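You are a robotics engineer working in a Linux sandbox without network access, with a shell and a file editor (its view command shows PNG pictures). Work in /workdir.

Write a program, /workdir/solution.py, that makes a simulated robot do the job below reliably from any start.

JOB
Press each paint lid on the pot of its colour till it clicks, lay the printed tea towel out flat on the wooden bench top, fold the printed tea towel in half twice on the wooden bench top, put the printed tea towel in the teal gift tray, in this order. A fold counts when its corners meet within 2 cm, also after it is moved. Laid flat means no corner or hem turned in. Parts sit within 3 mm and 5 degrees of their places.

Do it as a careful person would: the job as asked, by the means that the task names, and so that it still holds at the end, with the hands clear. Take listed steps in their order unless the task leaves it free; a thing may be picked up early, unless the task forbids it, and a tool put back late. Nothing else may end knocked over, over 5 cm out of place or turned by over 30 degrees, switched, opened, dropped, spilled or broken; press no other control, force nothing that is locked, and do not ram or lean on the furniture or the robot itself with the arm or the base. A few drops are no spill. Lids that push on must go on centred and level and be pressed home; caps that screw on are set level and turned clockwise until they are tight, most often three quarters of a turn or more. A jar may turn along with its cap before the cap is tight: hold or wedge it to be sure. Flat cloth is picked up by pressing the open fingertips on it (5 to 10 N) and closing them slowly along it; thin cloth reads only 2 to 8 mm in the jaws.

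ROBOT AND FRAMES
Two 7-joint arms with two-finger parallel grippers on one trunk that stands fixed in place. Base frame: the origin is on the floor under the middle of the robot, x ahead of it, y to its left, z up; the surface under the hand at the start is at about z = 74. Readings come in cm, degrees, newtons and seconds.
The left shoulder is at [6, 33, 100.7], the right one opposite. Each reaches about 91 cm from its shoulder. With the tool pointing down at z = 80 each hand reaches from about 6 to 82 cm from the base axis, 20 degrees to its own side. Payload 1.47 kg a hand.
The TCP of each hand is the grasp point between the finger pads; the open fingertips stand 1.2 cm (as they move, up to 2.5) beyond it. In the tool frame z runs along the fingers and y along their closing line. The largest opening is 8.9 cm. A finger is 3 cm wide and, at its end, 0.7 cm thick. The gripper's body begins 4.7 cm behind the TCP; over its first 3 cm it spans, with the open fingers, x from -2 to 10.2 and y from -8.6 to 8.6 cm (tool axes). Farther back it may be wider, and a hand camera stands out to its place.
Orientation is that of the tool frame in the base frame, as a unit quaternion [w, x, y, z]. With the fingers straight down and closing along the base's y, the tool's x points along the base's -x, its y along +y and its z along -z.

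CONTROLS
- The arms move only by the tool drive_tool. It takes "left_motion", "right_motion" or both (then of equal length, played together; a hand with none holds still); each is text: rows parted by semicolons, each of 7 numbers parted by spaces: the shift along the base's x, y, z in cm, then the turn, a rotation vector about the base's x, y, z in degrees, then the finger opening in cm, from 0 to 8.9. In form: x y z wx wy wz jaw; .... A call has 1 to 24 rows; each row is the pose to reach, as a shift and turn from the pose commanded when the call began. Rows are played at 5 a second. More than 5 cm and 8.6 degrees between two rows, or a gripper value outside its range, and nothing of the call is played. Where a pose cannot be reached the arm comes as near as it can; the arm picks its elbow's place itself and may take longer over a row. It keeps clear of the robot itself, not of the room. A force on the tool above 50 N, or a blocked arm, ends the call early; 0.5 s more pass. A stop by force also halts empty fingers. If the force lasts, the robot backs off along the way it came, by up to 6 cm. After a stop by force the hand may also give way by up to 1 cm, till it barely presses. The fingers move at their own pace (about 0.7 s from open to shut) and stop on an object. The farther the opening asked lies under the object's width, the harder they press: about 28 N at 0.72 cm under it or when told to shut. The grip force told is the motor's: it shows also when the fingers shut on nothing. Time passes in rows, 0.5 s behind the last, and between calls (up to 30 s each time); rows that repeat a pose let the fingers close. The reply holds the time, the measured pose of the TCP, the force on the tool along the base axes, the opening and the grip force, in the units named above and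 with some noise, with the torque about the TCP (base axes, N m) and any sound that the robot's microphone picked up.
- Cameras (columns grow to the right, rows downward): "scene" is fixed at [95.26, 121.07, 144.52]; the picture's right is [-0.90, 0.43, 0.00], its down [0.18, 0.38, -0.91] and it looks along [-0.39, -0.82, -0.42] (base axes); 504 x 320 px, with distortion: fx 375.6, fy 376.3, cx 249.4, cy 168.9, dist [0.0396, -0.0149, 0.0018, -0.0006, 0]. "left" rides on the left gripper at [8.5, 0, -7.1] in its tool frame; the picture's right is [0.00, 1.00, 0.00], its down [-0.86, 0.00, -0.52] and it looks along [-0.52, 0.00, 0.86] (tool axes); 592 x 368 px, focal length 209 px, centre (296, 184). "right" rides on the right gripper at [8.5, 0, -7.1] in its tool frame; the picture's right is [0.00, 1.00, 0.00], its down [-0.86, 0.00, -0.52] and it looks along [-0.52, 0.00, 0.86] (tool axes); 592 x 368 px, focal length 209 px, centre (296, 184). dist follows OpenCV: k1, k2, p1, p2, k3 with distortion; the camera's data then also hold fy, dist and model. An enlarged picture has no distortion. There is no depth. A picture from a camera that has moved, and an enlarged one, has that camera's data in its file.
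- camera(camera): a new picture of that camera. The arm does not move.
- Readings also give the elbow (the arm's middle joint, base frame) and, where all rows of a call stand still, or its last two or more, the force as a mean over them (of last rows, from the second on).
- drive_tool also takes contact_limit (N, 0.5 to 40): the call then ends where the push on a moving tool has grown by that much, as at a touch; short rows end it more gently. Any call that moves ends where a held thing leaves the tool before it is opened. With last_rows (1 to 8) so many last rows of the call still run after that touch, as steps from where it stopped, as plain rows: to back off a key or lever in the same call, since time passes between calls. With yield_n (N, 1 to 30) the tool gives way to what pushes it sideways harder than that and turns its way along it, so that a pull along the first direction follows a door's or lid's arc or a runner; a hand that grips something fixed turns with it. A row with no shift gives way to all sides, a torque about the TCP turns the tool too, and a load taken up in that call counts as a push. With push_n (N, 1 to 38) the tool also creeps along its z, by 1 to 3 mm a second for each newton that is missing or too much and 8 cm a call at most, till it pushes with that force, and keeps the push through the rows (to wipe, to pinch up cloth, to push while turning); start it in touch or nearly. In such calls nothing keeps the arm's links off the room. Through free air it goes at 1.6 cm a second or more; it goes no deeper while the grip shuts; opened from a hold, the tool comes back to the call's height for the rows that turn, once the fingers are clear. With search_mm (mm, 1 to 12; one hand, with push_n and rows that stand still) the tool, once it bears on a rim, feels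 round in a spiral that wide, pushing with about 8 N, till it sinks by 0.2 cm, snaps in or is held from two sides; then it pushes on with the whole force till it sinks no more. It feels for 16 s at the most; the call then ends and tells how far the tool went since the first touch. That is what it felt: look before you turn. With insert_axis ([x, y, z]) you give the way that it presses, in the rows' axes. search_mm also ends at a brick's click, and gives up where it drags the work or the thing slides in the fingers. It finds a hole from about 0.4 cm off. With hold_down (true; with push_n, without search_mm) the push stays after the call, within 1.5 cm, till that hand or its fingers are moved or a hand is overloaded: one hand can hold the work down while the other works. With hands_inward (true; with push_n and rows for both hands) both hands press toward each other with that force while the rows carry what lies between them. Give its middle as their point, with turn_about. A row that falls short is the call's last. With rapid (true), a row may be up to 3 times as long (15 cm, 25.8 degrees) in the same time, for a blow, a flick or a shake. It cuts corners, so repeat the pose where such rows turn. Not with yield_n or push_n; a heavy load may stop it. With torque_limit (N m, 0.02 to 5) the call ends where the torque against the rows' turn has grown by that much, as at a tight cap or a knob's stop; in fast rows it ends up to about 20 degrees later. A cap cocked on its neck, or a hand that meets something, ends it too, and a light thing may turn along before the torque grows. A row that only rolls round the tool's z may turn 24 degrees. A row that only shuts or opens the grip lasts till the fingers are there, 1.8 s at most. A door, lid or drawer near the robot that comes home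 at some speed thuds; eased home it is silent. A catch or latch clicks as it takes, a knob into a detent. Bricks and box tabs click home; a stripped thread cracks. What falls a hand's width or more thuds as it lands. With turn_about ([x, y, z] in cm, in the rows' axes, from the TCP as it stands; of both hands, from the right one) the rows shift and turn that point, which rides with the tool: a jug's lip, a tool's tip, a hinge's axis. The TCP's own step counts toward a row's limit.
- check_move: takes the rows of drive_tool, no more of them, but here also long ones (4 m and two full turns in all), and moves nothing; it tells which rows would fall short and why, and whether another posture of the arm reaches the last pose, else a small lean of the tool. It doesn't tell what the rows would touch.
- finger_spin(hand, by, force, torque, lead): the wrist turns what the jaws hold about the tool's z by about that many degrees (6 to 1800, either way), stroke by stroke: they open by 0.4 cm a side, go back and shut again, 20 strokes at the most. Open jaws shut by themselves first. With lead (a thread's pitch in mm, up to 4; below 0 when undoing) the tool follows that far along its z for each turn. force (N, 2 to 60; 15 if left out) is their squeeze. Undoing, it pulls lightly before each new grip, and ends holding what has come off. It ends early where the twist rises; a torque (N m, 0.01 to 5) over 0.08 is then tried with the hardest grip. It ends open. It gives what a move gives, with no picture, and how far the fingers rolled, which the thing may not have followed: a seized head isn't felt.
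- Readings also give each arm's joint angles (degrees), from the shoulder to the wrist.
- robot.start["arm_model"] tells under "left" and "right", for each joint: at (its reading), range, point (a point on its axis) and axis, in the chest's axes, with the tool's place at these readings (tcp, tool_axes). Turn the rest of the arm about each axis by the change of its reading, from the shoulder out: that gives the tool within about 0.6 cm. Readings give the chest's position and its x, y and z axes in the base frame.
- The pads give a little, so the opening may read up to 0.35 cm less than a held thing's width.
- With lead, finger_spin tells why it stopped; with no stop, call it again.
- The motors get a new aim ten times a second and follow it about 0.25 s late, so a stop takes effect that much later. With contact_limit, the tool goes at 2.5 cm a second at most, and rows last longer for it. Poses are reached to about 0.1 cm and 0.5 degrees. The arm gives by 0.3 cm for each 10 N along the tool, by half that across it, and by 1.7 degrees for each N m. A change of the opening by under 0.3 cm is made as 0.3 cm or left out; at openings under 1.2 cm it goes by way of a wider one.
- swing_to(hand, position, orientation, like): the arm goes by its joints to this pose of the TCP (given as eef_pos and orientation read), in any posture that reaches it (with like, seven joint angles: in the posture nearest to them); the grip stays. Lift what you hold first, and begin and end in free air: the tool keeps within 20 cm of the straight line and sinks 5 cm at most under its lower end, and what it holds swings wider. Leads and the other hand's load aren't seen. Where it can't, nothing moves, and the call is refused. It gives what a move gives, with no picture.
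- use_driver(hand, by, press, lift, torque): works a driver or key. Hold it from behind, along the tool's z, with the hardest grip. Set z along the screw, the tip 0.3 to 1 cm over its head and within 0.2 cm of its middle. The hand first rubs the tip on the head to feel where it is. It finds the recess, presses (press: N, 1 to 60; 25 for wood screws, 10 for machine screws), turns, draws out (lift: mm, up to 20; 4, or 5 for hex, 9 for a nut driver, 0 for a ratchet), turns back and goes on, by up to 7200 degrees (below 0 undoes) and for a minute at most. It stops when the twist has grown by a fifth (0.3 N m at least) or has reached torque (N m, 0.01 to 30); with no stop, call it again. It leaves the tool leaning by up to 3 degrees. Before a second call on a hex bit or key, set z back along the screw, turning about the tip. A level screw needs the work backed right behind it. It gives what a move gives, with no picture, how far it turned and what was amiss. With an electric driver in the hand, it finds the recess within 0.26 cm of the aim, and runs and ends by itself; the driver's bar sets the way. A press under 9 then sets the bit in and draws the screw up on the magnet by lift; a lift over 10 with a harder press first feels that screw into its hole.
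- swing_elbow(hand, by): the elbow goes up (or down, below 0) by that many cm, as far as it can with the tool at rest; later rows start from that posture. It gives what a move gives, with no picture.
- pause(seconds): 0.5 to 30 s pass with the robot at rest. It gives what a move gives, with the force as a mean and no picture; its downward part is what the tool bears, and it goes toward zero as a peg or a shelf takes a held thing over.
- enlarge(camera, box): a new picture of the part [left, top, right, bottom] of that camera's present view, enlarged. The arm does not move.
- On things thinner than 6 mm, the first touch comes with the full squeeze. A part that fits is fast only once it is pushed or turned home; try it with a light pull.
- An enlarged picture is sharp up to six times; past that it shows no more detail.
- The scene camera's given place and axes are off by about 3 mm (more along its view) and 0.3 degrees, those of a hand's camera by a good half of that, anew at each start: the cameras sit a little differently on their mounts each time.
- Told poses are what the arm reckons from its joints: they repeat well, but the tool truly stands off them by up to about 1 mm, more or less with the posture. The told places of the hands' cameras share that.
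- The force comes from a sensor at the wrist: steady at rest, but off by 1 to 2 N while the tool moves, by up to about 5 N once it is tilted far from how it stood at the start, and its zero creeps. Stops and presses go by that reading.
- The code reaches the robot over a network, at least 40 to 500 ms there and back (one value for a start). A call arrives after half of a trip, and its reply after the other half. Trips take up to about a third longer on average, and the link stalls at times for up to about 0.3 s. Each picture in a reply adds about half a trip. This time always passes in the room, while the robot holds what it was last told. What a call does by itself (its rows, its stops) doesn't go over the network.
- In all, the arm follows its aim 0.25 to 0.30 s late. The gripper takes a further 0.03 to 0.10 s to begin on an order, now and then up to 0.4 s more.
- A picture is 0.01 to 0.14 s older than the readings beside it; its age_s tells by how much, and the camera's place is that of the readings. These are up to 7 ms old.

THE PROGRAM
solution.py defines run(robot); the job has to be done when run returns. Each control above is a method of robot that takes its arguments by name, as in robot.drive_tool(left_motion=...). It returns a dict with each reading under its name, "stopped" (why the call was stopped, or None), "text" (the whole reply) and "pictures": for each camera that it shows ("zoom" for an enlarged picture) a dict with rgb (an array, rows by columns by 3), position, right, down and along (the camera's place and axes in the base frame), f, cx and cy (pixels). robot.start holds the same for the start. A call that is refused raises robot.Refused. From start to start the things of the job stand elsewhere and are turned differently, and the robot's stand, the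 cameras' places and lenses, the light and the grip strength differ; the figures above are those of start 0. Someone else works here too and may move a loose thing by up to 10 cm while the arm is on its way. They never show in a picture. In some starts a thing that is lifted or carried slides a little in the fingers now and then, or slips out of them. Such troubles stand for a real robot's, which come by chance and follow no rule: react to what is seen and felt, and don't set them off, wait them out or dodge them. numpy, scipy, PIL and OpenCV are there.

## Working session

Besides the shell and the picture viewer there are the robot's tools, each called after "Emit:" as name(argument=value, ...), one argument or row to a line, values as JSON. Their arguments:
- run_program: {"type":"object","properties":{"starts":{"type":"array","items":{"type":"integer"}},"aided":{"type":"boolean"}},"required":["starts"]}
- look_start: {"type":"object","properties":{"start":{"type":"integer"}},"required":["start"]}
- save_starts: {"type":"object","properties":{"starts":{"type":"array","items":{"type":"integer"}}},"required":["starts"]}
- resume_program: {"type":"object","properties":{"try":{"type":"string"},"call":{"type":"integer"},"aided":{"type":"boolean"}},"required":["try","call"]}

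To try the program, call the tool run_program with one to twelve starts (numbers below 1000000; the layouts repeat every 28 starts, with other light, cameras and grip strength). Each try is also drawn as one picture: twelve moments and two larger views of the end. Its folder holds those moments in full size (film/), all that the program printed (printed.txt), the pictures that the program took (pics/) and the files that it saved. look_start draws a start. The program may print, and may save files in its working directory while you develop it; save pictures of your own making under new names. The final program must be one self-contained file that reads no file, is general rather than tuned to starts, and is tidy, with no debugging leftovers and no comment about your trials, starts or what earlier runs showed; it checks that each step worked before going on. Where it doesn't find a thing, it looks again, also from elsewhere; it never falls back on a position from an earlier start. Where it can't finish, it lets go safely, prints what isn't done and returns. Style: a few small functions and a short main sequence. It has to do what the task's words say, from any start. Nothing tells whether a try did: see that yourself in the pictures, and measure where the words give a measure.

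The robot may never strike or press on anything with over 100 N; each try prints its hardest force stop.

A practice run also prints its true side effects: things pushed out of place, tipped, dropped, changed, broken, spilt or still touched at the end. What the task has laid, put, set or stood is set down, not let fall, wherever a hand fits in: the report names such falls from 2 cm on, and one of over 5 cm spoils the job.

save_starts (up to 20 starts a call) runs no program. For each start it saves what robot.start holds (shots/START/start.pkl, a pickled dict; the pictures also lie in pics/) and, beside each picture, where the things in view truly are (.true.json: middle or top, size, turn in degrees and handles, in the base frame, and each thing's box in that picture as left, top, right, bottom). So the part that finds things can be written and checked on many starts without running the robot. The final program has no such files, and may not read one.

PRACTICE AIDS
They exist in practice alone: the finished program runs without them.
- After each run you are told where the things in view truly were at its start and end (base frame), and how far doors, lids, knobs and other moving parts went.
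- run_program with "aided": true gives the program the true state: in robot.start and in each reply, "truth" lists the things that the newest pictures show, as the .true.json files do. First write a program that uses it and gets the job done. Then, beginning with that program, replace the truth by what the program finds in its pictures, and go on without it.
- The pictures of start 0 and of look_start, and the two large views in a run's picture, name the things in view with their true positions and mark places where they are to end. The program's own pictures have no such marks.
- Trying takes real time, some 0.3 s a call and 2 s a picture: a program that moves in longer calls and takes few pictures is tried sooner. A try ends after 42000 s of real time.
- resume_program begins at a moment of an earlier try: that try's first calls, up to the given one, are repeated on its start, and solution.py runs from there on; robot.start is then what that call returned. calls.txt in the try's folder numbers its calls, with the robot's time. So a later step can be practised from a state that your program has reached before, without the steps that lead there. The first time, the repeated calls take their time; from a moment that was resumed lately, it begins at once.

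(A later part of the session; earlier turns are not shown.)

```bash
cd /workdir && cat src/base.py src/geom.py src/clothsee.py src/devcloth.py src/dev.py src/e9.py
```

```text
import collections
import contextlib
import itertools

import cv2
import numpy as np
from scipy import ndimage as ndi
from scipy.spatial.transform import Rotation as Rot

HANDS = ("left", "right")
OTHER = {"left": "right", "right": "left"}
SIDE = {"left": 1.0, "right": -1.0}
SHOULDER = {"left": np.array([6.0, 33.0, 100.7]), "right": np.array([6.0, -33.0, 100.7])}
OPEN = 8.9
TOP = 74.0
TIP = 2.45
STRAIGHT = 23.0
DOWN = Rot.from_matrix(np.diag([-1.0, 1.0, -1.0]))


def vec(*a):
    return np.array(a, float)


def norm(v):
    return np.linalg.norm(v, axis=-1)


def unit(v):
    return v / max(norm(v), 1e-9)


def heading(v):
    return np.degrees(np.arctan2(v[1], v[0]))


def toward(angle):
    return vec(np.cos(np.radians(angle)), np.sin(np.radians(angle)))


def nearest_turn(angle, near, period=360):
    return near + (angle - near + period / 2) % period - period / 2


def tip_length(jaw):
    """How far the fingertips stand beyond the TCP at this opening."""
    return np.sqrt(5.5 ** 2 - (jaw / 2 - 0.9) ** 2) - 3.0


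def pose(xy, z, yaw=180.0, lean=(0.0, 0.0)):
    """Fingertip place, turn about the tool and the lean of the fingers (degrees toward base x and y)."""
    return vec(xy[0], xy[1], z, yaw, lean[0], lean[1])


def rotation(p):
    return Rot.from_rotvec([p[5], -p[4], 0], degrees=True) * Rot.from_euler("z", p[3], degrees=True) * DOWN


def pointing(p):
    tilt = np.radians(norm(p[4:]))
    return vec(*(unit(p[4:]) * np.sin(tilt)), -np.cos(tilt))


def advance(p, distance):
    return p + vec(*(distance * pointing(p)), 0, 0, 0)


def tcp(p):
    return advance(p, -TIP)[:3]


def stretch(hand, p):
    """Distance from shoulder to wrist; the straight arm spans 64.9 cm."""
    z = pointing(p)
    v = p[:3] - (24.7 + TIP) * z - SHOULDER[hand]
    return np.hypot(v @ z, norm(v - (v @ z) * z) - 7.6)


def reachable(hand, p, limit=62.5):
    """The pose, leaning toward or away from the shoulder as far as it takes to reach it."""
    p = p.copy()
    out = p[:2] - SHOULDER[hand][:2]
    p[4:] -= unit(out) * max(0, 19 - norm(out) - 0.5 * (p[2] - TOP)) / 0.3
    for _ in range(40):
        if stretch(hand, p) > limit:
            p[4:] += 2 * unit(out)
    return p


class Setback(Exception):
    """A step did not work; the scene has to be looked at again."""


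class Bot:
    def __init__(self, robot):
        self.robot = robot
        self.state = robot.start
        self.jaw = {h: min(OPEN, robot.start[h + "_width"]) if robot.start[h + "_finger_force"] < 3 else 0.0 for h in HANDS}

    def pose(self, h):
        w, x, y, z = self.state[h + "_orientation"]
        turn = Rot.from_quat([x, y, z, w])
        z = turn.apply([0, 0, 1])
        lean = unit(z[:2]) * np.degrees(np.arccos(np.clip(-z[2], -1, 1)))
        ahead = (Rot.from_rotvec([lean[1], -lean[0], 0], degrees=True).inv() * turn).apply([-1, 0, 0])
        tip = vec(*self.state[h + "_eef_pos"]) + TIP * z
        wound = 180 + SIDE[h] * self.state[h + "_joint angles"][6] + heading(tip - SHOULDER[h])
        return pose(tip, tip[2], nearest_turn(heading(ahead), wound), lean)

    def force(self, h):
        return vec(*self.state[h + "_wrist_force"])

    def width(self, h):
        return self.state[h + "_width"]

    def heard(self, *sounds):
        return any(s in line for line in self.state["text"].splitlines() if line.startswith("heard") for s in sounds)

    def play(self, rows, **options):
        text = {h + "_motion": "; ".join(" ".join("%.3f" % v for v in r) for r in rs) for h, rs in rows.items()}
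        self.state = self.robot.drive_tool(**text, **options)
        self.jaw.update({h: rs[-1][6] for h, rs in rows.items()})
        return self.state

    def follow(self, paths, jaw=None, step=4.5, turn=8.0, **options):
        """Move the hands together through their lists of poses."""
        dense = {h: [self.pose(h)] for h in paths}
        count = 0
        for goals in zip(*paths.values()):
            legs = {h: (dense[h][-1], g) for h, g in zip(paths, goals)}
            n = int(max(max(norm(b[:3] - a[:3]) / step, norm(tcp(b) - tcp(a)) / 4.7, norm(b[3:] - a[3:]) / turn) for a, b in legs.values())) + 1
            while max((rotation(a + (b - a) * (i + 1) / n) * rotation(a + (b - a) * i / n).inv()).magnitude() for a, b in legs.values() for i in (0, n - 1)) > np.radians(turn + 0.4):
                n += 1
            for h, (a, b) in legs.items():
                dense[h] += [a + (b - a) * i / n for i in range(1, n + 1)]
            count += n
        jaws = jaw if isinstance(jaw, dict) else dict.fromkeys(paths, jaw)
        for first in range(0, count, 24):
            rows = {}
            for h, ps in dense.items():
                j = self.jaw[h] if jaws.get(h) is None else jaws[h]
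                rows[h] = [[*(tcp(p) - tcp(ps[first])), *(rotation(p) * rotation(ps[first]).inv()).as_rotvec(degrees=True), j] for p in ps[first + 1:first + 25]]
            if self.play(rows, **options)["stopped"] or self.misses({h: ps[:first + 25][-1] for h, ps in dense.items()}):
                break
        return self.state

    def misses(self, poses):
        return any(norm(self.pose(h)[:3] - p[:3]) > 2.5 for h, p in poses.items())

    def go(self, h, *poses, **kw):
        return self.follow({h: poses}, **kw)

    def settle(self, h, goal):
        for _ in range(4):
            if norm(self.pose(h)[:2] - goal[:2]) > 0.04:
                self.go(h, goal)

    def shift(self, h, by, **kw):
        return self.go(h, self.pose(h) + vec(*by, 0, 0, 0), **kw)

    def fingers(self, hands, *jaws, **options):
        return self.play({h: [[0, 0, 0, 0, 0, 0, j] for j in jaws] for h in hands}, **options)

    def relax(self, h):
        """Brings the elbow up, and back if it has bent through the straight posture."""
        joints = vec(*self.state[h + "_joint angles"])
        with contextlib.suppress(self.robot.Refused):
            if joints[3] < STRAIGHT:
                like = joints + (STRAIGHT - joints[3]) * vec(0, -1.1, 0, 2, 0, -0.9, 0)
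                self.state = self.robot.swing_to(hand=h, position=self.state[h + "_eef_pos"], orientation=self.state[h + "_orientation"], like=like.tolist())
            self.state = self.robot.swing_elbow(hand=h, by=15)

    def look(self, cam, box=None):
        if box is None:
            return self.robot.camera(camera=cam)["pictures"][cam]
        return self.robot.enlarge(camera=cam, box=[int(round(b)) for b in box])["pictures"]["zoom"]


def project(pic, points):
    d = np.asarray(points, float) - pic["position"]
    depth = np.maximum(d @ pic["along"], 1e-3)
    return np.stack([pic["cx"] + pic["f"] * (d @ pic["right"]) / depth,
                     pic["cy"] + pic["f"] * (d @ pic["down"]) / depth], -1) - 0.5


def locate(pic, pixels, z):
    """Where the rays of these pixels meet the level plane at height z."""
    px = np.asarray(pixels, float) + 0.5
    ray = (pic["along"] + (px[..., :1] - pic["cx"]) / pic["f"] * pic["right"]
           + (px[..., 1:] - pic["cy"]) / pic["f"] * pic["down"])
    return pic["position"] + ray * (z - pic["position"][2]) / np.minimum(ray[..., 2:], -1e-3)


def sample(image, pixels):
    px = np.float32(pixels)
    return cv2.remap(image, px[..., 0], px[..., 1], cv2.INTER_LINEAR)


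def lab(rgb):
    return cv2.cvtColor(np.float32(rgb) / 255, cv2.COLOR_RGB2Lab)


class Plan:
    """A picture redrawn as seen from above on the level z; rows run along x, columns along y."""

    def __init__(self, pic, z, low, high, cell):
        self.low, self.cell = np.asarray(low, float), cell
        x, y = np.meshgrid(*(np.arange(a, b, cell) for a, b in zip(low, high)), indexing="ij")
        self.xy = np.dstack([x, y])
        px = project(pic, np.dstack([x, y, np.full(x.shape, z)]))
        self.rgb = sample(np.float32(pic["rgb"]), px)
        self.seen = sample(np.ones(pic["rgb"].shape[:2], np.float32), px) > 0.99

    def around(self, image, radius):
        """The image's values at this distance from each cell, in 16 directions."""
        shifts = [toward(a) * radius / self.cell for a in np.arange(16) * 22.5]
        return np.array([cv2.warpAffine(image, np.float32([[1, 0, -v], [0, 1, -u]]), image.shape[1::-1]) for u, v in shifts])

    def peaks(self, score, least, apart):
        """Cells where the score peaks, the best one last."""
        top = (score == ndi.maximum_filter(score, int(2 * apart / self.cell))) & (score > least)
        return sorted(zip(*np.nonzero(top)), key=lambda i: score[i])


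def maximise(score, guess, spread, rounds=12, count=300):
    """Cross-entropy search; score rates a whole array of candidates at once."""
    random = np.random.default_rng(0)
    best, cover = np.asarray(guess, float), np.diag(np.square(spread, dtype=float))
    for _ in range(rounds):
        tries = np.vstack([best, random.multivariate_normal(best, cover, count)])
        elite = tries[np.argsort(-score(tries))[:count // 8]]
        cover = 0.3 * cover + 0.7 * np.cov(elite.T)
        best = elite[0]
    return best


LONG, SHORT = 48.0, 35.0
STARS = np.array([(2.67 + 10.67 * i, 3.5 + 7 * j) for i in range(2) for j in range(2)])
HEARTS = np.array([(8, 7), (8, 14), (18.67, 7)])
TRAY_SIZE, TRAY_HEIGHT = vec(22.5, 30), 3.5
BENCH_AREA = (10, -70), (105, 75)
Corner = collections.namedtuple("Corner", "xy long short flaw")


def largest(mask, weight=None):
    """The connected part of the mask that holds the most weight."""
    parts, count = ndi.label(mask)
    totals = ndi.sum(mask if weight is None else weight, parts, range(1, count + 1))
    return parts == 1 + np.argmax(totals) if count and max(totals) > 0 else mask & False


def flooded(rgb, inside, outside):
    """The inside, grown up to the sharpest edges that part it from the outside."""
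    return cv2.watershed(np.uint8(rgb), np.int32(np.where(inside, 2, outside))) == 2


def shades(rgb):
    return np.moveaxis(np.log(cv2.GaussianBlur(np.float32(rgb), (0, 0), 0.8) + 5), -1, 0)


def wood_colour(pic):
    """Warmth (red over blue) and blue of the bench top, which is the warmest large thing in the picture."""
    r, g, b = shades(pic["rgb"])
    brown = (r > 4.3) & (abs(r - b - 0.42) < 0.22) & (abs(r - g - 0.24) < 0.12)
    if not brown.any():
        raise Setback("the bench is not to be seen")
    wood = brown & (r - b > np.percentile((r - b)[brown], 90) - 0.12)
    return np.median((r - b)[wood]), np.median(b[wood])


class Scene(Plan):
    """Wood, tray and towel as one picture shows them on the level z."""

    def __init__(self, pic, z=TOP, area=BENCH_AREA, cell=0.2):
        super().__init__(pic, z, *area, cell)
        r, g, b = shades(self.rgb)
        warmth, blue = wood_colour(pic)
        self.clear = self.seen & (np.maximum(r, b) > 4.3)
        self.wood = self.clear & (r - b > warmth - 0.15) & (r - g < 0.45)
        self.teal = self.seen & (g - r > 0.35) & (b - g < 0.3)
        stars = self.clear & (b - g > 0.2) & (b - r > 0.3) & (g - r < 1.3 * (b - g))
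        hearts = self.clear & (r - g > 0.4) & (r - g > 2.8 * (g - b))
        blue = np.median(b[self.wood]) if self.wood.mean() > 0.1 else blue
        paleness = np.where(self.clear & (r - b < warmth - 0.1) & (g - r < 0.2), (warmth - r + b).clip(max=0.4) + b - blue, 0)
        pale, marks = paleness > 0.8, stars | hearts
        sure = ndi.binary_closing(pale | marks, iterations=2)
        cloth = ndi.binary_opening(sure | flooded(self.rgb, sure, paleness < 0.25) & (paleness > 0.45), iterations=2)
        self.cloth = ndi.binary_fill_holes(largest(cloth, pale & ndi.maximum_filter(marks, int(5 / cell))))
        self.stars, self.hearts = self.middles(self.clear & (b - g > 0.12) & (b - r > 0.18)), self.middles(hearts)

    def middles(self, marks):
        _, _, stats, middles = cv2.connectedComponentsWithStats(np.uint8(marks & self.cloth))
        return self.low + self.cell * middles[1:, ::-1][stats[1:, -1] * self.cell ** 2 > 1.3]

    def area(self):
        return self.cloth.sum() * self.cell ** 2

    def points(self):
        if self.area() < 4:
            raise Setback("the towel is not to be seen")
        return self.xy[self.cloth]

    def farthest(self, direction):
        return self.points()[np.argmax(self.points() @ direction)]

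    def axis(self, near):
        """The way of the outline's sides that is nearest to this one."""
        return toward(nearest_turn(cv2.minAreaRect(np.float32(self.points()))[2], heading(near), 90))

    def at(self, mask, xy):
        return ndi.map_coordinates(mask, ((np.atleast_2d(xy) - self.low) / self.cell).T, order=0)

    def cover(self, xy):
        return self.cloth[norm(self.xy - xy) < 1.2].mean()

    def corner(self, u, v, near=None):
        """The corner of the outline between the sides that face u and v."""
        points = self.points()
        points = points[norm(points - (self.farthest(u + v) if near is None else near)) < 3.5]
        return u * np.percentile(points @ u, 98) + v * np.percentile(points @ v, 98)

    def ends(self, across):
        """The ends of the side that runs this way from the right hand to the left one."""
        return {h: self.corner(-right_of(across), SIDE[h] * across) for h in HANDS}

    def frames(self):
        """For each star, taken as a corner star, the corner that the print implies and the ways of its long and short edge."""
        for star, heart, turn in itertools.product(self.stars, self.hearts, (1, -1)):
            if 5.2 < norm(heart - star) < 7.4:
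                angle = heading(heart - star) - turn * heading(HEARTS[0] - STARS[0])
                axes = np.array([toward(angle), toward(angle + 90 * turn)])
                pairs = [(due, min(seen - star, key=lambda mark: norm(mark - due)))
                         for marks, seen in ((STARS[1:], self.stars), (HEARTS, self.hearts)) for due in (marks - STARS[0]) @ axes]
                angle += np.mean([nearest_turn(heading(mark) - heading(due), 0) for due, mark in pairs if norm(mark - due) < 1.7])
                axes = np.array([toward(angle), toward(angle + 90 * turn)])
                yield star - STARS[0] @ axes, axes

    def flaw(self, xy, axes):
        """How much the outline differs from a square corner here; the tip weighs most."""
        spots = np.mgrid[-3:5:0.25, -3:5:0.25].reshape(2, -1).T
        depth, places = spots.min(1), xy + spots @ axes
        wrong = np.where(depth > 0, ~self.at(self.cloth, places), self.at(self.cloth | ~self.seen, places))
        return np.sum(wrong * (abs(depth) > 0.6) / (1 + norm(spots) / 2)) / 16

    def corners(self, limit=0.25):
        """The towel's own corners that lie open on the bench."""
        found = []
        for c in sorted((Corner(xy, *axes, self.flaw(xy, axes)) for xy, axes in self.frames()), key=lambda c: c.flaw):
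            if c.flaw < limit and all(norm(c.xy - f.xy) > 6 for f in found):
                found.append(c._replace(xy=self.corner(-c.long, -c.short, c.xy)))
        return found

    def tips(self):
        """The four ends of the outline's diagonals, in order round it."""
        return np.array([self.farthest(toward(heading(self.axis((1, 0))) + a)) for a in (45, 135, 225, 315)])

    def lies_flat(self):
        """Whether the whole print shows, with full sides and a margin beyond each corner star."""
        if len(self.stars) < 25 or self.area() < LONG * SHORT:
            return False
        sides = list(zip(self.tips(), np.roll(self.tips(), -1, 0), (LONG, SHORT, LONG, SHORT)))
        gaps = ndi.distance_transform_edt(~self.cloth) * self.cell
        return all(norm(a - b) > full - 2 and self.at(gaps, np.linspace(a, b)).max() < 1.6 and norm(self.stars - a).min() > 2.8 for a, b, full in sides)


V = {"drop": 1.8, "hang": 13.4, "slant": 15}


def TW():
    t = TRUTH.get("printed tea towel", {})
    if "own_corners" not in t:
        return ""
    c = np.array(t["own_corners"])
    return "TW " + " ".join("(%.1f %.1f %.1f)" % (p[0], p[1], p[2] - 74) for p in c) + " xy %.1f xyz %.1f open %s top %.1f" % (
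        norm((c[:, None] - c)[..., :2]).max(), norm(c[:, None] - c).max(), t.get("lies_open"), t["top_z"] - 74)


def DIST(p):
    return norm(np.array(TRUTH.get("printed tea towel", {}).get("own_corners", [[0, 0, 0]])) - p[:3]).round(1)


def zoom(bot, hands, tag):
    for h in hands:
        bot.look(h, (166, 130, 426, 292))
    log("Z_" + tag, *[bot.width(h) for h in hands])


def GOOD_ENOUGH(turn):
    return turn >= 3 and TRUTH.get("printed tea towel", {}).get("lies_open", 0) >= 0.93


def LATE(bot):
    if _time.time() - getattr(bot.robot, "t0", 1e18) > CAP[0] - 1500:
        raise TimeoutError("late")


import os as _os, time as _time, json as _json, traceback as _tb
try:
    START = int(_os.getcwd().split("start")[-1].split("_")[0])
except ValueError:
    START = -1
TRUTH = {}
CAP = [4500]


def log(*a):
    a = [np.round(x, 2).tolist() if isinstance(x, (np.ndarray, float, np.floating)) else x for x in a]
    if START < 0:
        print(*a)
        return
    with open("log.txt", "a") as f:
        print(*a, file=f)


class Spy:
    """Logs every call."""
    def __init__(self, robot):
        self._r = robot
        self.start = robot.start
        self.n = 0
        self.k = 0
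        self.t0 = _time.time()
        TRUTH.update({t["name"]: t for t in robot.start.get("truth", [])})
        self.Refused = robot.Refused

    def __getattr__(self, name):
        f = getattr(self._r, name)

        def call(**kw):
            if _time.time() - self.t0 > CAP[0]:
                raise TimeoutError("cap")
            try:
                rep = f(**kw)
            except Exception as e:
                log("EXC", name, kw, repr(e))
                raise
            self.n += 1
            TRUTH.update({t["name"]: t for t in rep.get("truth", [])})
            head = "#%d [%.0f]" % (self.n, _time.time() - self.t0)
            if name in ("camera", "enlarge"):
                tw = {t["name"]: t for t in rep.get("truth", [])}.get("printed tea towel", {})
                log(head, "PIC", self.k, *kw.values(), tw.get("own_corners", ""), tw.get("lies_open", ""), tw.get("top_z", ""))
                if "truth" in rep:
                    _json.dump(rep["truth"], open("truth%03d.json" % self.k, "w"))
                self.k += 1
            elif "time_s" in rep:
                b = Bot.__new__(Bot); b.state = rep
                hs = [h for h in HANDS if h + "_motion" in kw or kw.get("hand") == h]
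                known = ("eef_pos", "orientation", "wrist_force", "ft_torque", "width", "finger_force", "joint angles", "elbow", "mean force", "joints allow")
                extra = [l for l in rep["text"].split("\n") if not l.startswith(("chest", "time_s", "stopped")) and not any(k in l.split(":")[0] for k in known)]
                log(head, "t=%.1f" % rep["time_s"], "" if name == "drive_tool" else name,
                    *["%s n=%d %s F%s w%.2f j7=%d |" % (h[0], kw.get(h + "_motion", "").count(";") + 1, np.round(b.pose(h), 2).tolist(), b.force(h).tolist(), b.width(h), rep[h + "_joint angles"][6]) for h in hs],
                    {k: v for k, v in kw.items() if "motion" not in k} or "", (rep["stopped"] or "")[:160], extra or "")
            return rep
        return call

STARTS = [113, 141, 116, 144, 132, 160, 137, 165, 139, 119, 136, 125]

def main(robot):
    bot = Bot(Spy(robot))
    k = STARTS.index(START) if START in STARTS else 0
    V.update(drop=[1.6, 2.8][k % 2], hang=[13.6, 12.2][k // 2 % 2])
    log("VARIANT", V)
    bench = Bench(bot)
    log("BENCH", bench.edge, bench.lane, TRUTH["wooden bench top"]["top"][0] - 40)
    paints = PaintSet(bot)
    if any(t["centre"][1] > bench.lane - 23 for n, t in TRUTH.items() if "paint lid" in n):
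        paints.survey(COLOURS)
    for colour in [c for c, p in paints.lids.items() if p[1] > bench.lane - 23]:
        for yaw in (180, 180, 260):
            try:
                shut_pot(bot, paints, colour, yaw)
                break
            except Setback as trouble:
                log("SETBACK", colour, trouble)
                paints.lids.pop(colour, None)
    for _ in range(4):
        try:
            pack_towel(bot, bench)
            break
        except Setback as trouble:
            log("SETBACK", trouble, [f.name for f in _tb.extract_tb(trouble.__traceback__)][2:])
            let_go(bot, bench)


def run(robot):
    try:
        main(robot)
    except Exception:
        log(_tb.format_exc())
```

```bash
cd /workdir && cat tools/lg.sh tools/err.py tools/zm.py tools/im.py tools/mv.py tools/mk.sh; ls runs | tail -30; diff src_022/cloth.py src/cloth.py
```

```text
#!/bin/sh
# lg.sh RUN_startS [regex]: notes of a try without the move lines
grep -vE "^(#[0-9]+ \[[0-9]+\] (t=|PIC)|TRAYSEEN|Z_)" /workdir/runs/$1/log.txt | grep -E "${2:-.}" | sed 's/np.float64//g; s/TW //; s/\], \[/ | /g; s/[][,]//g' | cut -c1-${3:-200}
# err.py RUN starts KEYS : corners relative to their mean, in own order
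import sys,re,numpy as np
for s in sys.argv[2].split(','):
    print('==',s)
    for l in open(f'/workdir/runs/{sys.argv[1]}_start{s}/log.txt'):
        if re.match(sys.argv[3],l) and 'TW (' in l:
            c=np.array([list(map(float,t.split())) for t in re.findall(r'\(([-\d. ]+)\)',l.split('TW')[1])])
            d=np.linalg.norm(c[:,None]-c,axis=-1)
            head=' '.join(l.split('TW')[0].split()[:3])[:22] if 'HELD' in l or 'RIDGE' in l else l.split()[0]
            if d.max()<12:
                r=c-np.r_[c[:,:2].mean(0),c[:,2].min()]
                print('%-22s'%head,' '.join('(%4.1f %4.1f %3.1f)'%tuple(p) for p in r),'xy %.1f 3d %.1f'%(np.linalg.norm((c[:,None]-c)[...,:2],axis=-1).max(),d.max()))
            elif d[0,3]<12 or d[1,2]<12:
                print('%-22s'%head,'0-3 (%4.1f %4.1f %4.1f) y%.0f  1-2 (%4.1f %4.1f %4.1f) y%.0f'%(*(c[0]-c[3]),c[0,1],*(c[1]-c[2]),c[1,1]))
# zm.py RUN starts KEY:off:nth,... scale : rows = starts
import sys; sys.path.insert(0,'/workdir/tools')
from stage import *
run,starts,keys,scale=sys.argv[1:5]
ims=[];lab=[]
for s in starts.split(','):
    for k in keys.split(','):
        a=k.split(':'); f=picbefore(f'/workdir/runs/{run}_start{s}',a[0],*map(int,a[1:]))
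        im=cv2.imread(f) if f else np.zeros((368,592,3),np.uint8)
        im=cv2.resize(im,(592,368))
        if len(sys.argv)>5:
            l,t,r,b=map(int,sys.argv[5].split(',')); im=im[t:b,l:r]
        ims.append(im); lab.append(s+' '+k)
mont(ims,len(keys.split(',')),'/workdir/tmp/a.png',lab,float(scale))
# im.py cols scale RUN_startS:callnum,callnum[@l,t,r,b] ... -> tmp/a.png
import sys,glob; sys.path.insert(0,'/workdir/tools')
from common import *
ims=[];lab=[]
for a in sys.argv[3:]:
    a,*box=a.split('@'); d,ns=a.split(':')
    for n in ns.split(','):
        f=glob.glob(f'/workdir/runs/{d}/pics/{int(n):03d}_*.png')[0]
        im=cv2.imread(f)
        if box:
            l,t,r,b=map(int,box[0].split(',')); im=im[t:b,l:r]
        ims.append(im); lab.append(d[4:]+':'+n)
h=max(i.shape[0] for i in ims); w=max(i.shape[1] for i in ims)
ims=[cv2.resize(i,(w,h)) for i in ims]
mont(ims,int(sys.argv[1]),'/workdir/tmp/a.png',lab,float(sys.argv[2]))
# mv.py RUN start:KEY[:off[:nth]],... cols scale [z] [x0 y0 x1 y1]: plan views with masks, corners, truth
import sys; sys.path.insert(0,'/workdir/tools')
from stage import *
G=src('base','geom','dev','clothsee')
def edge_of(d):
    for l in open(d+'/log.txt'):
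        if l.startswith('BENCH'): return float(l.split()[3])
    return 22.3
def truth_of(f):
    d=os.path.dirname(os.path.dirname(f))
    ps=[p for p in sorted(glob.glob(d+'/pics/*.png')) if not os.path.basename(p).startswith('000')]
    t=d+'/truth%03d.json'%ps.index(f)
    return {x['name']:x for x in json.load(open(t))} if os.path.exists(t) else {}
def draw(f,z=74.2,area=((12,-55),(100,45)),edge=None,cell=0.2):
    d=os.path.dirname(os.path.dirname(f))
    pic=loadpic(f); S=G['Scene'](pic,z,((max(area[0][0],edge or edge_of(d)),area[0][1]),area[1]),cell)
    im=np.uint8(S.rgb[:,:,::-1]).copy()
    P=lambda xy:tuple(int(round(v)) for v in ((np.array(xy[:2])-S.low)/S.cell)[::-1])
    cs,_=cv2.findContours(np.uint8(S.cloth),cv2.RETR_LIST,cv2.CHAIN_APPROX_NONE); cv2.drawContours(im,cs,-1,(0,255,0),1)
    try:
        for c in S.corners(1):
            col=(0,0,255) if c.flaw<.25 else (0,160,255)
            cv2.line(im,P(c.xy),P(c.xy+c.long*6),col,1); cv2.line(im,P(c.xy),P(c.xy+c.short*3),col,1)
    except Exception as e: print(e)
    for c in truth_of(f).get('printed tea towel',{}).get('own_corners',[]): cv2.circle(im,P(c),3,(255,0,255),1)
    return im[::-1,::-1].copy()
if __name__=='__main__':
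    run,keys,cols,scale=sys.argv[1:5]
    z=float(sys.argv[5]) if len(sys.argv)>5 else 74.2
    area=((12,-55),(100,45)) if len(sys.argv)<7 else np.array(list(map(float,sys.argv[6:10]))).reshape(2,2)
    ims=[];lab=[]
    for k in keys.split(','):
        a=k.split(':'); d=f'/workdir/runs/{run}_start{a[0]}' if run!='-' else glob.glob(f'/workdir/runs/{a[0]}_*')[0]
        f=picbefore(d,a[1],*map(int,a[2:]))
        if f: ims.append(draw(f,z,area)); lab.append(k)
    mont(ims,int(cols),'/workdir/tmp/a.png',lab,float(scale))
#!/bin/sh
cd /workdir/src && cat base.py geom.py dev.py lidsee.py lids.py clothsee.py devcloth.py cloth.py $1.py > ../solution.py
021_start63
021_start74
021_start76
021_start81
022_start102
022_start104
022_start107
022_start108
022_start109
022_start111
022_start85
022_start86
022_start88
022_start91
022_start97
022_start99
023_start107
024_start107
025_start113
025_start116
025_start119
025_start125
025_start132
025_start136
025_start137
025_start139
025_start141
025_start144
025_start160
025_start165
5c5
< CROSSWISE = {"left": 180.0, "right": 270.0}
---
> CROSSWISE = {"left": 180.0, "right": 90.0}
8,10c8,10
< RIDGE, HANG = 20.4, 13.8
< LET_FALL = (1.3, 0, 0), (2, 0, 0), (2.7, 0, 0.1), (3.4, 0, 0.3), (3.4, 0, 0.8), (3.4, 0, 2), (3.4, 0, 6)
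< PAT_DOWN = (1.3, 0, 0), (2.3, 0, 0.5), (3.4, 0, 0.9), (3.4, 0, 0.9), (2.4, 1, 0.8), (1.4, 2, 0.2), (1.4, 2, 0), (1.4, 2, 1), (1.4, 2, 5.5)
---
> RIDGE = 20.4
> LET_FALL = (1.3, 0, 0), (2, 0, 0), (2.7, 0, 0.1), (3.4, 0, 0.3), (3.4, 0, 0.8), (3.4, 0, 2), (3.4, 0, 5)
> SMOOTH_OUT = *LET_FALL[:5], (2.4, -2, 0), (2.4, -2, -1.8), (2.4, -1, -2), (2.4, 0.5, -2), (2.4, 2, -2), (2.4, 3, -2.1), (2.4, 3, -1), (2.4, 2, 3.5)
12,15c12,14
< Edge = collections.namedtuple("Edge", "across yaws insets layers length")
< LOOSE_EDGES = [Edge(across, yaws, {"left": 2.5, "right": 2.5}, 1, LONG) for across, yaws in ((Y, FACING), (toward(22), IN_FILE))]
< SINGLE_EDGE = Edge(Y, FACING, {"left": INSET, "right": INSET}, 1, LONG)
< DOUBLE_EDGE = Edge(X, IN_FILE, {"left": 3.5, "right": 1.8}, 2, SHORT)
---
> Edge = collections.namedtuple("Edge", "across yaws insets layers")
> LOOSE_EDGES = [Edge(across, yaws, {"left": 2.5, "right": 2.5}, 1) for across, yaws in ((Y, FACING), (toward(22), IN_FILE))]
> DOUBLE_EDGE = Edge(X, IN_FILE, {"left": 3.5, "right": 1.8}, 2)
26c25
< def level_reach(hand, p):
---
> def level_reach(hand, p, limit=63.8):
31c30
<         if stretch(hand, p) > 63.8:
---
>         if stretch(hand, p) > limit:
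33c32
<     return reachable(hand, p, 64.2)
---
>     return reachable(hand, p, limit + 0.4)
44c43
<         return level_reach(hand, p + vec(0, 0, 0, 0, *lean))
---
>         return level_reach(hand, p + vec(0, 0, 0, 0, *lean), 61.8)
64c63
<     if stopped or any(norm(bot.pose(h)[:3] - p[:3]) > 2.5 for h, p in stations[-1].items()):
---
>     if stopped or bot.misses(stations[-1]):
154c153
< def release(bot, out, steps):
---
> def release(bot, out, steps=LET_FALL):
158,160c157,158
<         way, back = rotation(bot.pose(h)).apply([[0, 1, 0], [0, 0, -1]])
<         way, back = way * np.sign(way[:2] @ out), back if back[0] < 0 else vec(0, 0, 1)
<         rows[h] = [[*(way * jaw / 2 + vec(*out, 0) * ahead + back * max(rise, -way[2] * jaw)), 0, 0, 0, jaw] for jaw, ahead, rise in steps]
---
>         way = rotation(bot.pose(h)).apply([0, 1, 0])
>         rows[h] = [[*(way * np.sign(way[:2] @ out) * jaw / 2 + vec(*(out * ahead), rise)), 0, 0, 0, jaw] for jaw, ahead, rise in steps]
220c218
<     bot.raise_elbow("right")
---
>     bot.relax("right")
255,257c253,256
<     """Drawn over the bench's edge by its diagonal, the towel trails its other corners; the right hand changes to the one next to the left hand."""
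<     path = (15, 36), (-5, 46), (-5, 24), (32, 6), (38, 4.5)
<     carry(bot, *(abreast(vec(bench.edge + ahead, bench.lane - 2), height, min(apart(bot), 45), dict.fromkeys(HANDS, 180)) for ahead, height in path), step=4)
---
>     """Laid down by its diagonal the towel shows its other corners; the right hand changes to the one next to the left hand."""
>     span, y, near = apart(bot), bench.lane - 3, max(bench.edge + 6, 29)
>     carry(bot, abreast(vec(near + 22, y), 33, span, CROSSWISE))
>     carry(bot, *(abreast(vec(near + x, y), z, span, CROSSWISE) for x, z in ((33, 32), (6, 7), (0, 4.5))), step=4)
261,262c260,261
<         carry(bot, over("right", hold - (22, 19), 22), jaw=OPEN)
<         scene = bench.see("right", hold - (24, 12), 22)
---
>         carry(bot, over("right", hold + (24, -19), 24, 90), jaw=OPEN)
>         scene = bench.see("right", hold + (28, -12), 22)
264c263
<         ear = points[np.argmax(points @ toward(155) - 3 * (norm(points - hold) - SHORT).clip(0))]
---
>         ear = points[np.argmax(points @ toward(25) - 3 * (norm(points - hold) - SHORT).clip(0))]
267c266
<         if norm(ear - hold) < 22:
---
>         if norm(ear - hold) < 21:
270c269
<         if take_corner(bot, bench, "right", seen[0] if seen else Corner(ear, right_of(short), short, 1), depth, 220):
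---
>         if take_corner(bot, bench, "right", seen[0] if seen else Corner(ear, -right_of(short), short, 1), depth, 160):
296c295
<             and all(bench.has_room(bite, BITES[0] + GAP) and stretch(h, pose(bite.xy, TOP)) < 70 for h, bite in edge_bites(edge, ends, BITES[0]).items()))
---
>             and all(bench.has_room(bite, BITES[0] + GAP) and 23.5 < norm(bite.xy - SHOULDER[h][:2]) < 77 for h, bite in edge_bites(edge, ends, BITES[0]).items()))
323c322
<         release(bot, -right_of(across), LET_FALL)
---
>         release(bot, -right_of(across))
327,328c326,330
< def set_down(bot, goal, out):
<     carry(bot, *({h: p + vec(*(-back * out), rise, 0, 0, 0) for h, p in goal.items()} for back, rise in ((2, 3), (0, 1.2), (0, 0.4), (0, 0))), step=2.5)
---
> def draw_up(bot, bench, tail, length, *grip):
>     """Draws the towel that hangs in front of the bench up over its edge, till its lower end lies at tail."""
>     way, inset = right_of(grip[-1]), tail[0] - bench.edge
>     path = (-5 - inset, 0.8), (0.3 * length - inset, 0.42), (0.84 * length, 0.4)
>     carry(bot, *(abreast(tail + way * ahead, share * length, *grip) for ahead, share in path), step=1.6 + length / 22)
332,338c334,351
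<     """Hangs the towel in front of the bench, draws it up over the edge and lays it down at full length."""
<     start, end = vec(bench.edge - 5, bench.lane), vec(max(bench.edge + 4.5, 27) + LONG - HEM, bench.lane)
<     end[1] += np.clip(2 * (norm(end + Y * span / 2 - SHOULDER["left"][:2]) - 81.5), 0, 8)
<     carry(bot, abreast(start + (15, 2), 30, span - 1, {h: (bot.pose(h)[3] + yaws[h]) / 2 for h in HANDS}), abreast(start, LONG + 2, span, yaws))
<     carry(bot, *(abreast(xy, z, span, yaws) for xy, z in ((start, LONG - 10), (start + (31, 0), 7), (end - (6, 0), 4))), step=3.8)
<     set_down(bot, abreast(end, 0.85, span, yaws, Y, lambda h, p: reachable(h, p, 63.2)), X)
<     release(bot, X, PAT_DOWN)
---
>     """Hangs the towel in front of the bench, lays it down at full length and strokes its far hem flat."""
>     def slanted(hand, p):
>         ahead = vec(*(4.5 * way), 0, 0, 0, 0)
>         p = reachable(hand, p + ahead + vec(0, 0, 0, 0, *(V["slant"] * way)), 63.5) - ahead
>         return raised(p, abs(rotation(p).as_matrix()[2, :2]) @ (1.5, 0.7))
> 
>     length, tail = LONG - HEM, vec(max(bench.edge + 3.5, 28), bench.lane)
>     too_far = norm(tail + (LONG, span / 2) - SHOULDER["left"][:2]) - 80
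>     tail[1] += np.clip(too_far, 0, 2)
>     way = toward(np.clip(1.5 * (too_far - 4), 0, 4.5))
>     grip = span, yaws, -right_of(way)
>     front = tail - way * (tail[0] - bench.edge + 5)
>     carry(bot, abreast(front + (15, 2), 30, span - 1, {h: (bot.pose(h)[3] + yaws[h]) / 2 for h in HANDS}), abreast(front, LONG + 2, *grip))
>     draw_up(bot, bench, tail, length, *grip)
>     carry(bot, abreast(tail + way * (length - 4), 8, *grip), abreast(tail + way * (length - 1.2), 2.3, *grip, slanted), step=2.5)
>     release(bot, way, SMOOTH_OUT)
>     zoom(bot, HANDS, "far")
>     log("COMBED", tail, TW())
341,342c354,355
< def loose_edge(bench, scene, sure):
<     """A short edge that the hands can take, with so many of its ends known by the print to be corners."""
---
> def loose_edge(bench, scene):
>     """A short edge that the hands can take, with an end that the print shows to be a corner."""
346,347c359,360
<         known = sum(norm(c.xy - end) < 3 and abs(c.short @ across) > 0.8 for c in scene.corners(0.6) for end in ends.values())
<         if known >= sure and within_grasp(bench, edge, ends):
---
>         known = any(norm(c.xy - end) < 3 and abs(c.short @ across) > 0.8 for c in scene.corners(0.6) for end in ends.values())
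>         if known and within_grasp(bench, edge, ends):
352,353c365,366
<     edge = None
<     for turn in range(8):
---
>     passes = 0
>     for turn in range(10):
355,357c368,370
<         edge = loose_edge(bench, scene, 2 if edge else 1)
<         log("VIEW_flat", turn, scene.lies_flat(), edge and heading(edge.across), scene.cloth.sum() * 0.04 / 1680, [(np.round(c.xy, 1).tolist(), round(c.flaw, 2)) for c in scene.corners(1)], TW())
<         if (scene.lies_flat() or turn > 4 and scene.area() > LONG * SHORT) and within_grasp(bench, SINGLE_EDGE, scene.ends(scene.axis(Y))):
---
>         edge = passes < 3 and loose_edge(bench, scene)
>         log("VIEW_flat", turn, scene.lies_flat(), edge and heading(edge.across), scene.cloth.sum() * 0.04 / 1680, TW(), [(np.round(c.xy, 1).tolist(), round(c.flaw, 2)) for c in scene.corners(1)])
>         if scene.lies_flat():
358a372,373
>         LATE(bot)
>         passes = passes + 1 if edge else 0
366c381
<             comb_out(bot, bench, IN_FILE | {"left": 90 if twist < 0 and span > 25 else 270}, span)
---
>             comb_out(bot, bench, FACING | {"left": 90 if twist < 0 and span > 25 else 270}, span)
370,371c385,386
< def hang_up(bot, edge, place):
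<     """Lifts the towel clear, turns the held edge along the bench's edge and takes it to that place in front of it."""
---
> def hang_up(bot, bench, y, length, yaws):
>     """Lifts the towel clear and takes it in front of the bench, turned along its edge. Returns the span between the hands."""
374c389,392
<     carry(bot, *(paired(middle + (place - middle) * k, edge.length + 2 * k, span, edge.yaws, toward(angle + (90 - angle) * k)) for k in np.linspace(0, 1, 6)), step=3.5)
---
>     trip = vec(bench.edge - 5, y) - middle
>     carry(bot, *(paired(middle + trip * k, length + 2 + 2 * k, span, yaws, toward(angle + (90 - angle) * k)) for k in np.linspace(0, 1, 6)), step=3.5)
>     bot.look("scene"); log("HANG", TW())
>     return span
377,386c395,433
< def fold(bot, bench, scene, edge, y, aside):
<     """Draws the towel over the bench's edge by this edge, then brings that back onto the trailing one, so far to the left of it."""
<     hem = take_edge(bot, bench, scene, edge)
<     span, half, front = apart(bot), edge.length / 2, vec(bench.edge - 5, y)
<     tail = vec(max(bench.edge + 6, 30), y)
<     hang_up(bot, edge, front)
<     bot.look("scene"); log("HANG", TW())
<     arc = (front, edge.length - 10), (tail + X * (1.6 * half - 2.5), half - 3), (tail + X * (half - 2), half - 4.5), (tail + X * 15, 13)
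<     carry(bot, *(abreast(xy, height, span, edge.yaws) for xy, height in arc), step=2.8)
<     width = span + sum(edge.insets.values())
---
> def folded(bot, bench, middle, size):
>     """The view of the towel, which has to have about this size."""
>     carry(bot, bench.post | over("right", middle, 22), jaw=OPEN)
>     bench.find_tray(bot.look("left"))
>     scene = bench.see("right", height=0.5)
>     log("FOLDED", vec(*cv2.minAreaRect(np.float32(scene.points()))[1]), scene.area(), TW())
>     return scene
> 
> 
> def first_fold(bot, bench, scene):
>     """Pinches up the towel's middle line, so that its halves hang together, and lays them down as one."""
>     middle, across, span, length = scene.points().mean(0), scene.axis(Y), SHORT - 4.5, LONG / 2 - 2
>     way = right_of(across)
>     carry(bot, abreast(middle, 13, span, FACING, across), jaw=OPEN)
>     views = [bench.see(h, middle + SIDE[h] * across * 14, 14, LAYER) for h in HANDS]
>     offsets = [nearest_turn((np.vstack([v.stars, v.hearts]) - middle) @ way, 0, LONG / 9) for v in views]
>     log("MIDDLE", middle, heading(way), *offsets, TW())
>     middle += way * np.mean([np.percentile(o, (30, 50, 70)) for o in offsets])
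>     held = pinch(bot, bench, {h: Bite(middle + SIDE[h] * across * span / 2, 0 * way, FACING[h] + heading(way)) for h in HANDS}, 4, 0)
>     zoom(bot, HANDS, "tent")
>     log("TENT", middle, *[bot.width(h) for h in HANDS], TW())
>     if not held:
>         raise Setback("the fingers did not get the towel's middle")
>     tail = vec(max(bench.edge + 6, 30), np.clip(-16, bench.lane, bench.tray[1] - 39))
>     grip = hang_up(bot, bench, tail[1], length, FACING), FACING, Y
>     draw_up(bot, bench, tail, length, *grip)
>     carry(bot, abreast(tail + X * (length - 0.5), 1.8, *grip), step=2.5)
>     release(bot, X)
>     return folded(bot, bench, tail + X * LONG / 4, (LONG / 2, SHORT))
> 
> 
> def second_fold(bot, bench, scene):
>     """Draws the towel over the bench's edge by one side, then brings that side back onto the trailing one."""
>     hem = take_edge(bot, bench, scene, DOUBLE_EDGE)
>     tail = vec(max(bench.edge + 6, 30), min(bench.lane + 6, bench.tray[1] - 33))
>     span = hang_up(bot, bench, tail[1], SHORT - hem, IN_FILE)
>     draw_up(bot, bench, tail, SHORT - hem, span, IN_FILE, Y)
>     carry(bot, abreast(tail + X * 15, 13, span, IN_FILE), step=2.8)
>     width = span + sum(DOUBLE_EDGE.insets.values())
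389,390c436
<     surplus = norm(ends["left"] - ends["right"]) - width
<     if abs(surplus) > 3:
---
>     if abs(norm(ends["left"] - ends["right"]) - width) > 3:
392,394c438,440
<     middle = edge_bites(edge, ends, hem)["right"].xy + across * (span / 2 + aside + surplus / 2 * (edge.layers == 1))
<     carry(bot, abreast(middle + right_of(across) * 6, 7, span, edge.yaws, across), step=2.8)
<     set_down(bot, abreast(middle, 0.25 + 2 * LAYER * edge.layers + V["drop"], span, edge.yaws, across, level_reach), -right_of(across))
---
>     middle, way = edge_bites(DOUBLE_EDGE, ends, hem)["right"].xy + across * span / 2, right_of(across)
>     path = (6, 7), (2, 3 + V["drop"] / 2), (0.3, V["drop"] + 0.7), (0, V["drop"])
>     carry(bot, *(abreast(middle + way * back, height, span, IN_FILE, across, level_reach) for back, height in path), step=2.5)
397,398c443,444
<     release(bot, -right_of(across), LET_FALL)
<     carry(bot, abreast(middle, 10, span, edge.yaws, across), jaw=OPEN)
---
>     release(bot, -way)
>     carry(bot, abreast(middle, 10, span, IN_FILE, across), jaw=OPEN)
400d445
<     zoom(bot, HANDS, "laid")
402,419c447
<     carry(bot, bench.post | over("right", tail + X * half / 2, 22), jaw=OPEN)
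<     bench.find_tray(bot.look("left"))
<     scene = bench.see("right", height=2 * LAYER * edge.layers)
<     log("FOLDED", vec(*cv2.minAreaRect(np.float32(scene.points()))[1]), scene.area(), TW())
<     return scene
< 
< 
< def draw_over(bot, rim, across, wall, floor, distance):
<     """Hangs the folded towel before a rim that stands as high as wall, draws it over that and lets it go that far behind it."""
<     way, radius = right_of(across), HANG - 2.4
<     path = [(-3, wall + HANG + 2.5), (-3, wall + radius), *(toward(a) * radius + (0, wall) for a in (90, 60, 30)),
<             (distance - 1, floor + 4.2), (distance, floor + 3), (distance, floor + V["release"])]
<     stations = [abreast(rim + way * ahead, height, RIDGE, IN_FILE, across, leaning(-20 * way)) for ahead, height in path]
<     carry(bot, stations[0], step=3.5)
<     bot.look("scene"); log("HUNG", TW())
<     carry(bot, *stations[1:], step=2.5)
<     bot.look("left"); log("DOWN", TW())
<     bot.play({h: [[*(way * jaw / 2), rise, 0, 0, 0, jaw] for jaw, rise in ((1.4, 0), (2, 0.2), (2.8, 0.5), (2.8, 1.5), (2.8, 3), (2.8, 6))] for h in HANDS})
---
>     return folded(bot, bench, tail + X * SHORT / 4, (SHORT / 2, LONG / 2))
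423c451,452
<     across = scene.axis(Y)
---
>     """Lifts the folded towel by its last fold, draws it over the tray's near wall and lays it down inside."""
>     across, hang = scene.axis(Y), V["hang"]
425,426c454,455
<     near, far = np.percentile(scene.points() @ way, (2, 98))
<     middle = across * np.percentile(scene.points() @ across, (2, 98)).mean() + way * (near + HANG - 0.8)
---
>     near, far = np.percentile(scene.points() @ way, (2, 99.5))
>     middle = across * np.percentile(scene.points() @ across, (2, 98)).mean() + way * (near + hang)
428c457,458
<     held = pinch(bot, bench, {h: Bite(middle + SIDE[h] * across * RIDGE / 2, way, IN_FILE[h] + heading(way)) for h in HANDS}, 5, 0.3, 0.15, 3)
---
>     bites = {h: Bite(middle + SIDE[h] * across * RIDGE / 2, way, IN_FILE[h] + heading(way)) for h in HANDS}
>     held = pinch(bot, bench, bites, min(far - near - hang + 2.2, 8.5), 3.5 * LAYER)
433,435c463,473
<     carry(bot, *(abreast(middle - way * back, height, RIDGE, IN_FILE, across) for back, height in ((3, 9), (8, HANG), (9, HANG + 7))), step=3)
<     rim = bench.tray - right_of(bench.tray_way) * TRAY_SIZE[0] / 2
<     draw_over(bot, rim, bench.tray_way, TRAY_HEIGHT, 0.4, HANG + 2.4)
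---
>     carry(bot, *(abreast(middle - way * back, height, RIDGE, IN_FILE, across) for back, height in ((3, 0.65 * hang), (7, hang), (8, hang + 8))), step=3)
>     way = right_of(bench.tray_way)
>     rim, radius = bench.tray - way * TRAY_SIZE[0] / 2, hang - 2
>     path = [(-3, TRAY_HEIGHT + hang + 3), (-3, TRAY_HEIGHT + radius), *(toward(a) * radius + (0, TRAY_HEIGHT) for a in (90, 60, 30)),
>             (hang + 1.2, 4.6), (hang + 2.2, 3.4), (hang + 2.2, 2.2)]
>     stations = [abreast(rim + way * ahead, height, RIDGE, IN_FILE, bench.tray_way, leaning(-10 * way)) for ahead, height in path]
>     carry(bot, stations[0], step=3.5)
>     bot.look("scene"); log("HUNG", TW())
>     carry(bot, *stations[1:], step=2.5)
>     bot.look("left"); log("DOWN", TW())
>     release(bot, way)
442a481,482
>     for h in HANDS:
>         bot.relax(h)
455,456c495,496
<     scene = fold(bot, bench, scene, SINGLE_EDGE, np.clip(-16, bench.lane, bench.tray[1] - 39), -0.5)
<     scene = fold(bot, bench, scene, DOUBLE_EDGE, min(bench.lane + 6, bench.tray[1] - 33), 0)
---
>     scene = first_fold(bot, bench, scene)
>     scene = second_fold(bot, bench, scene)
```

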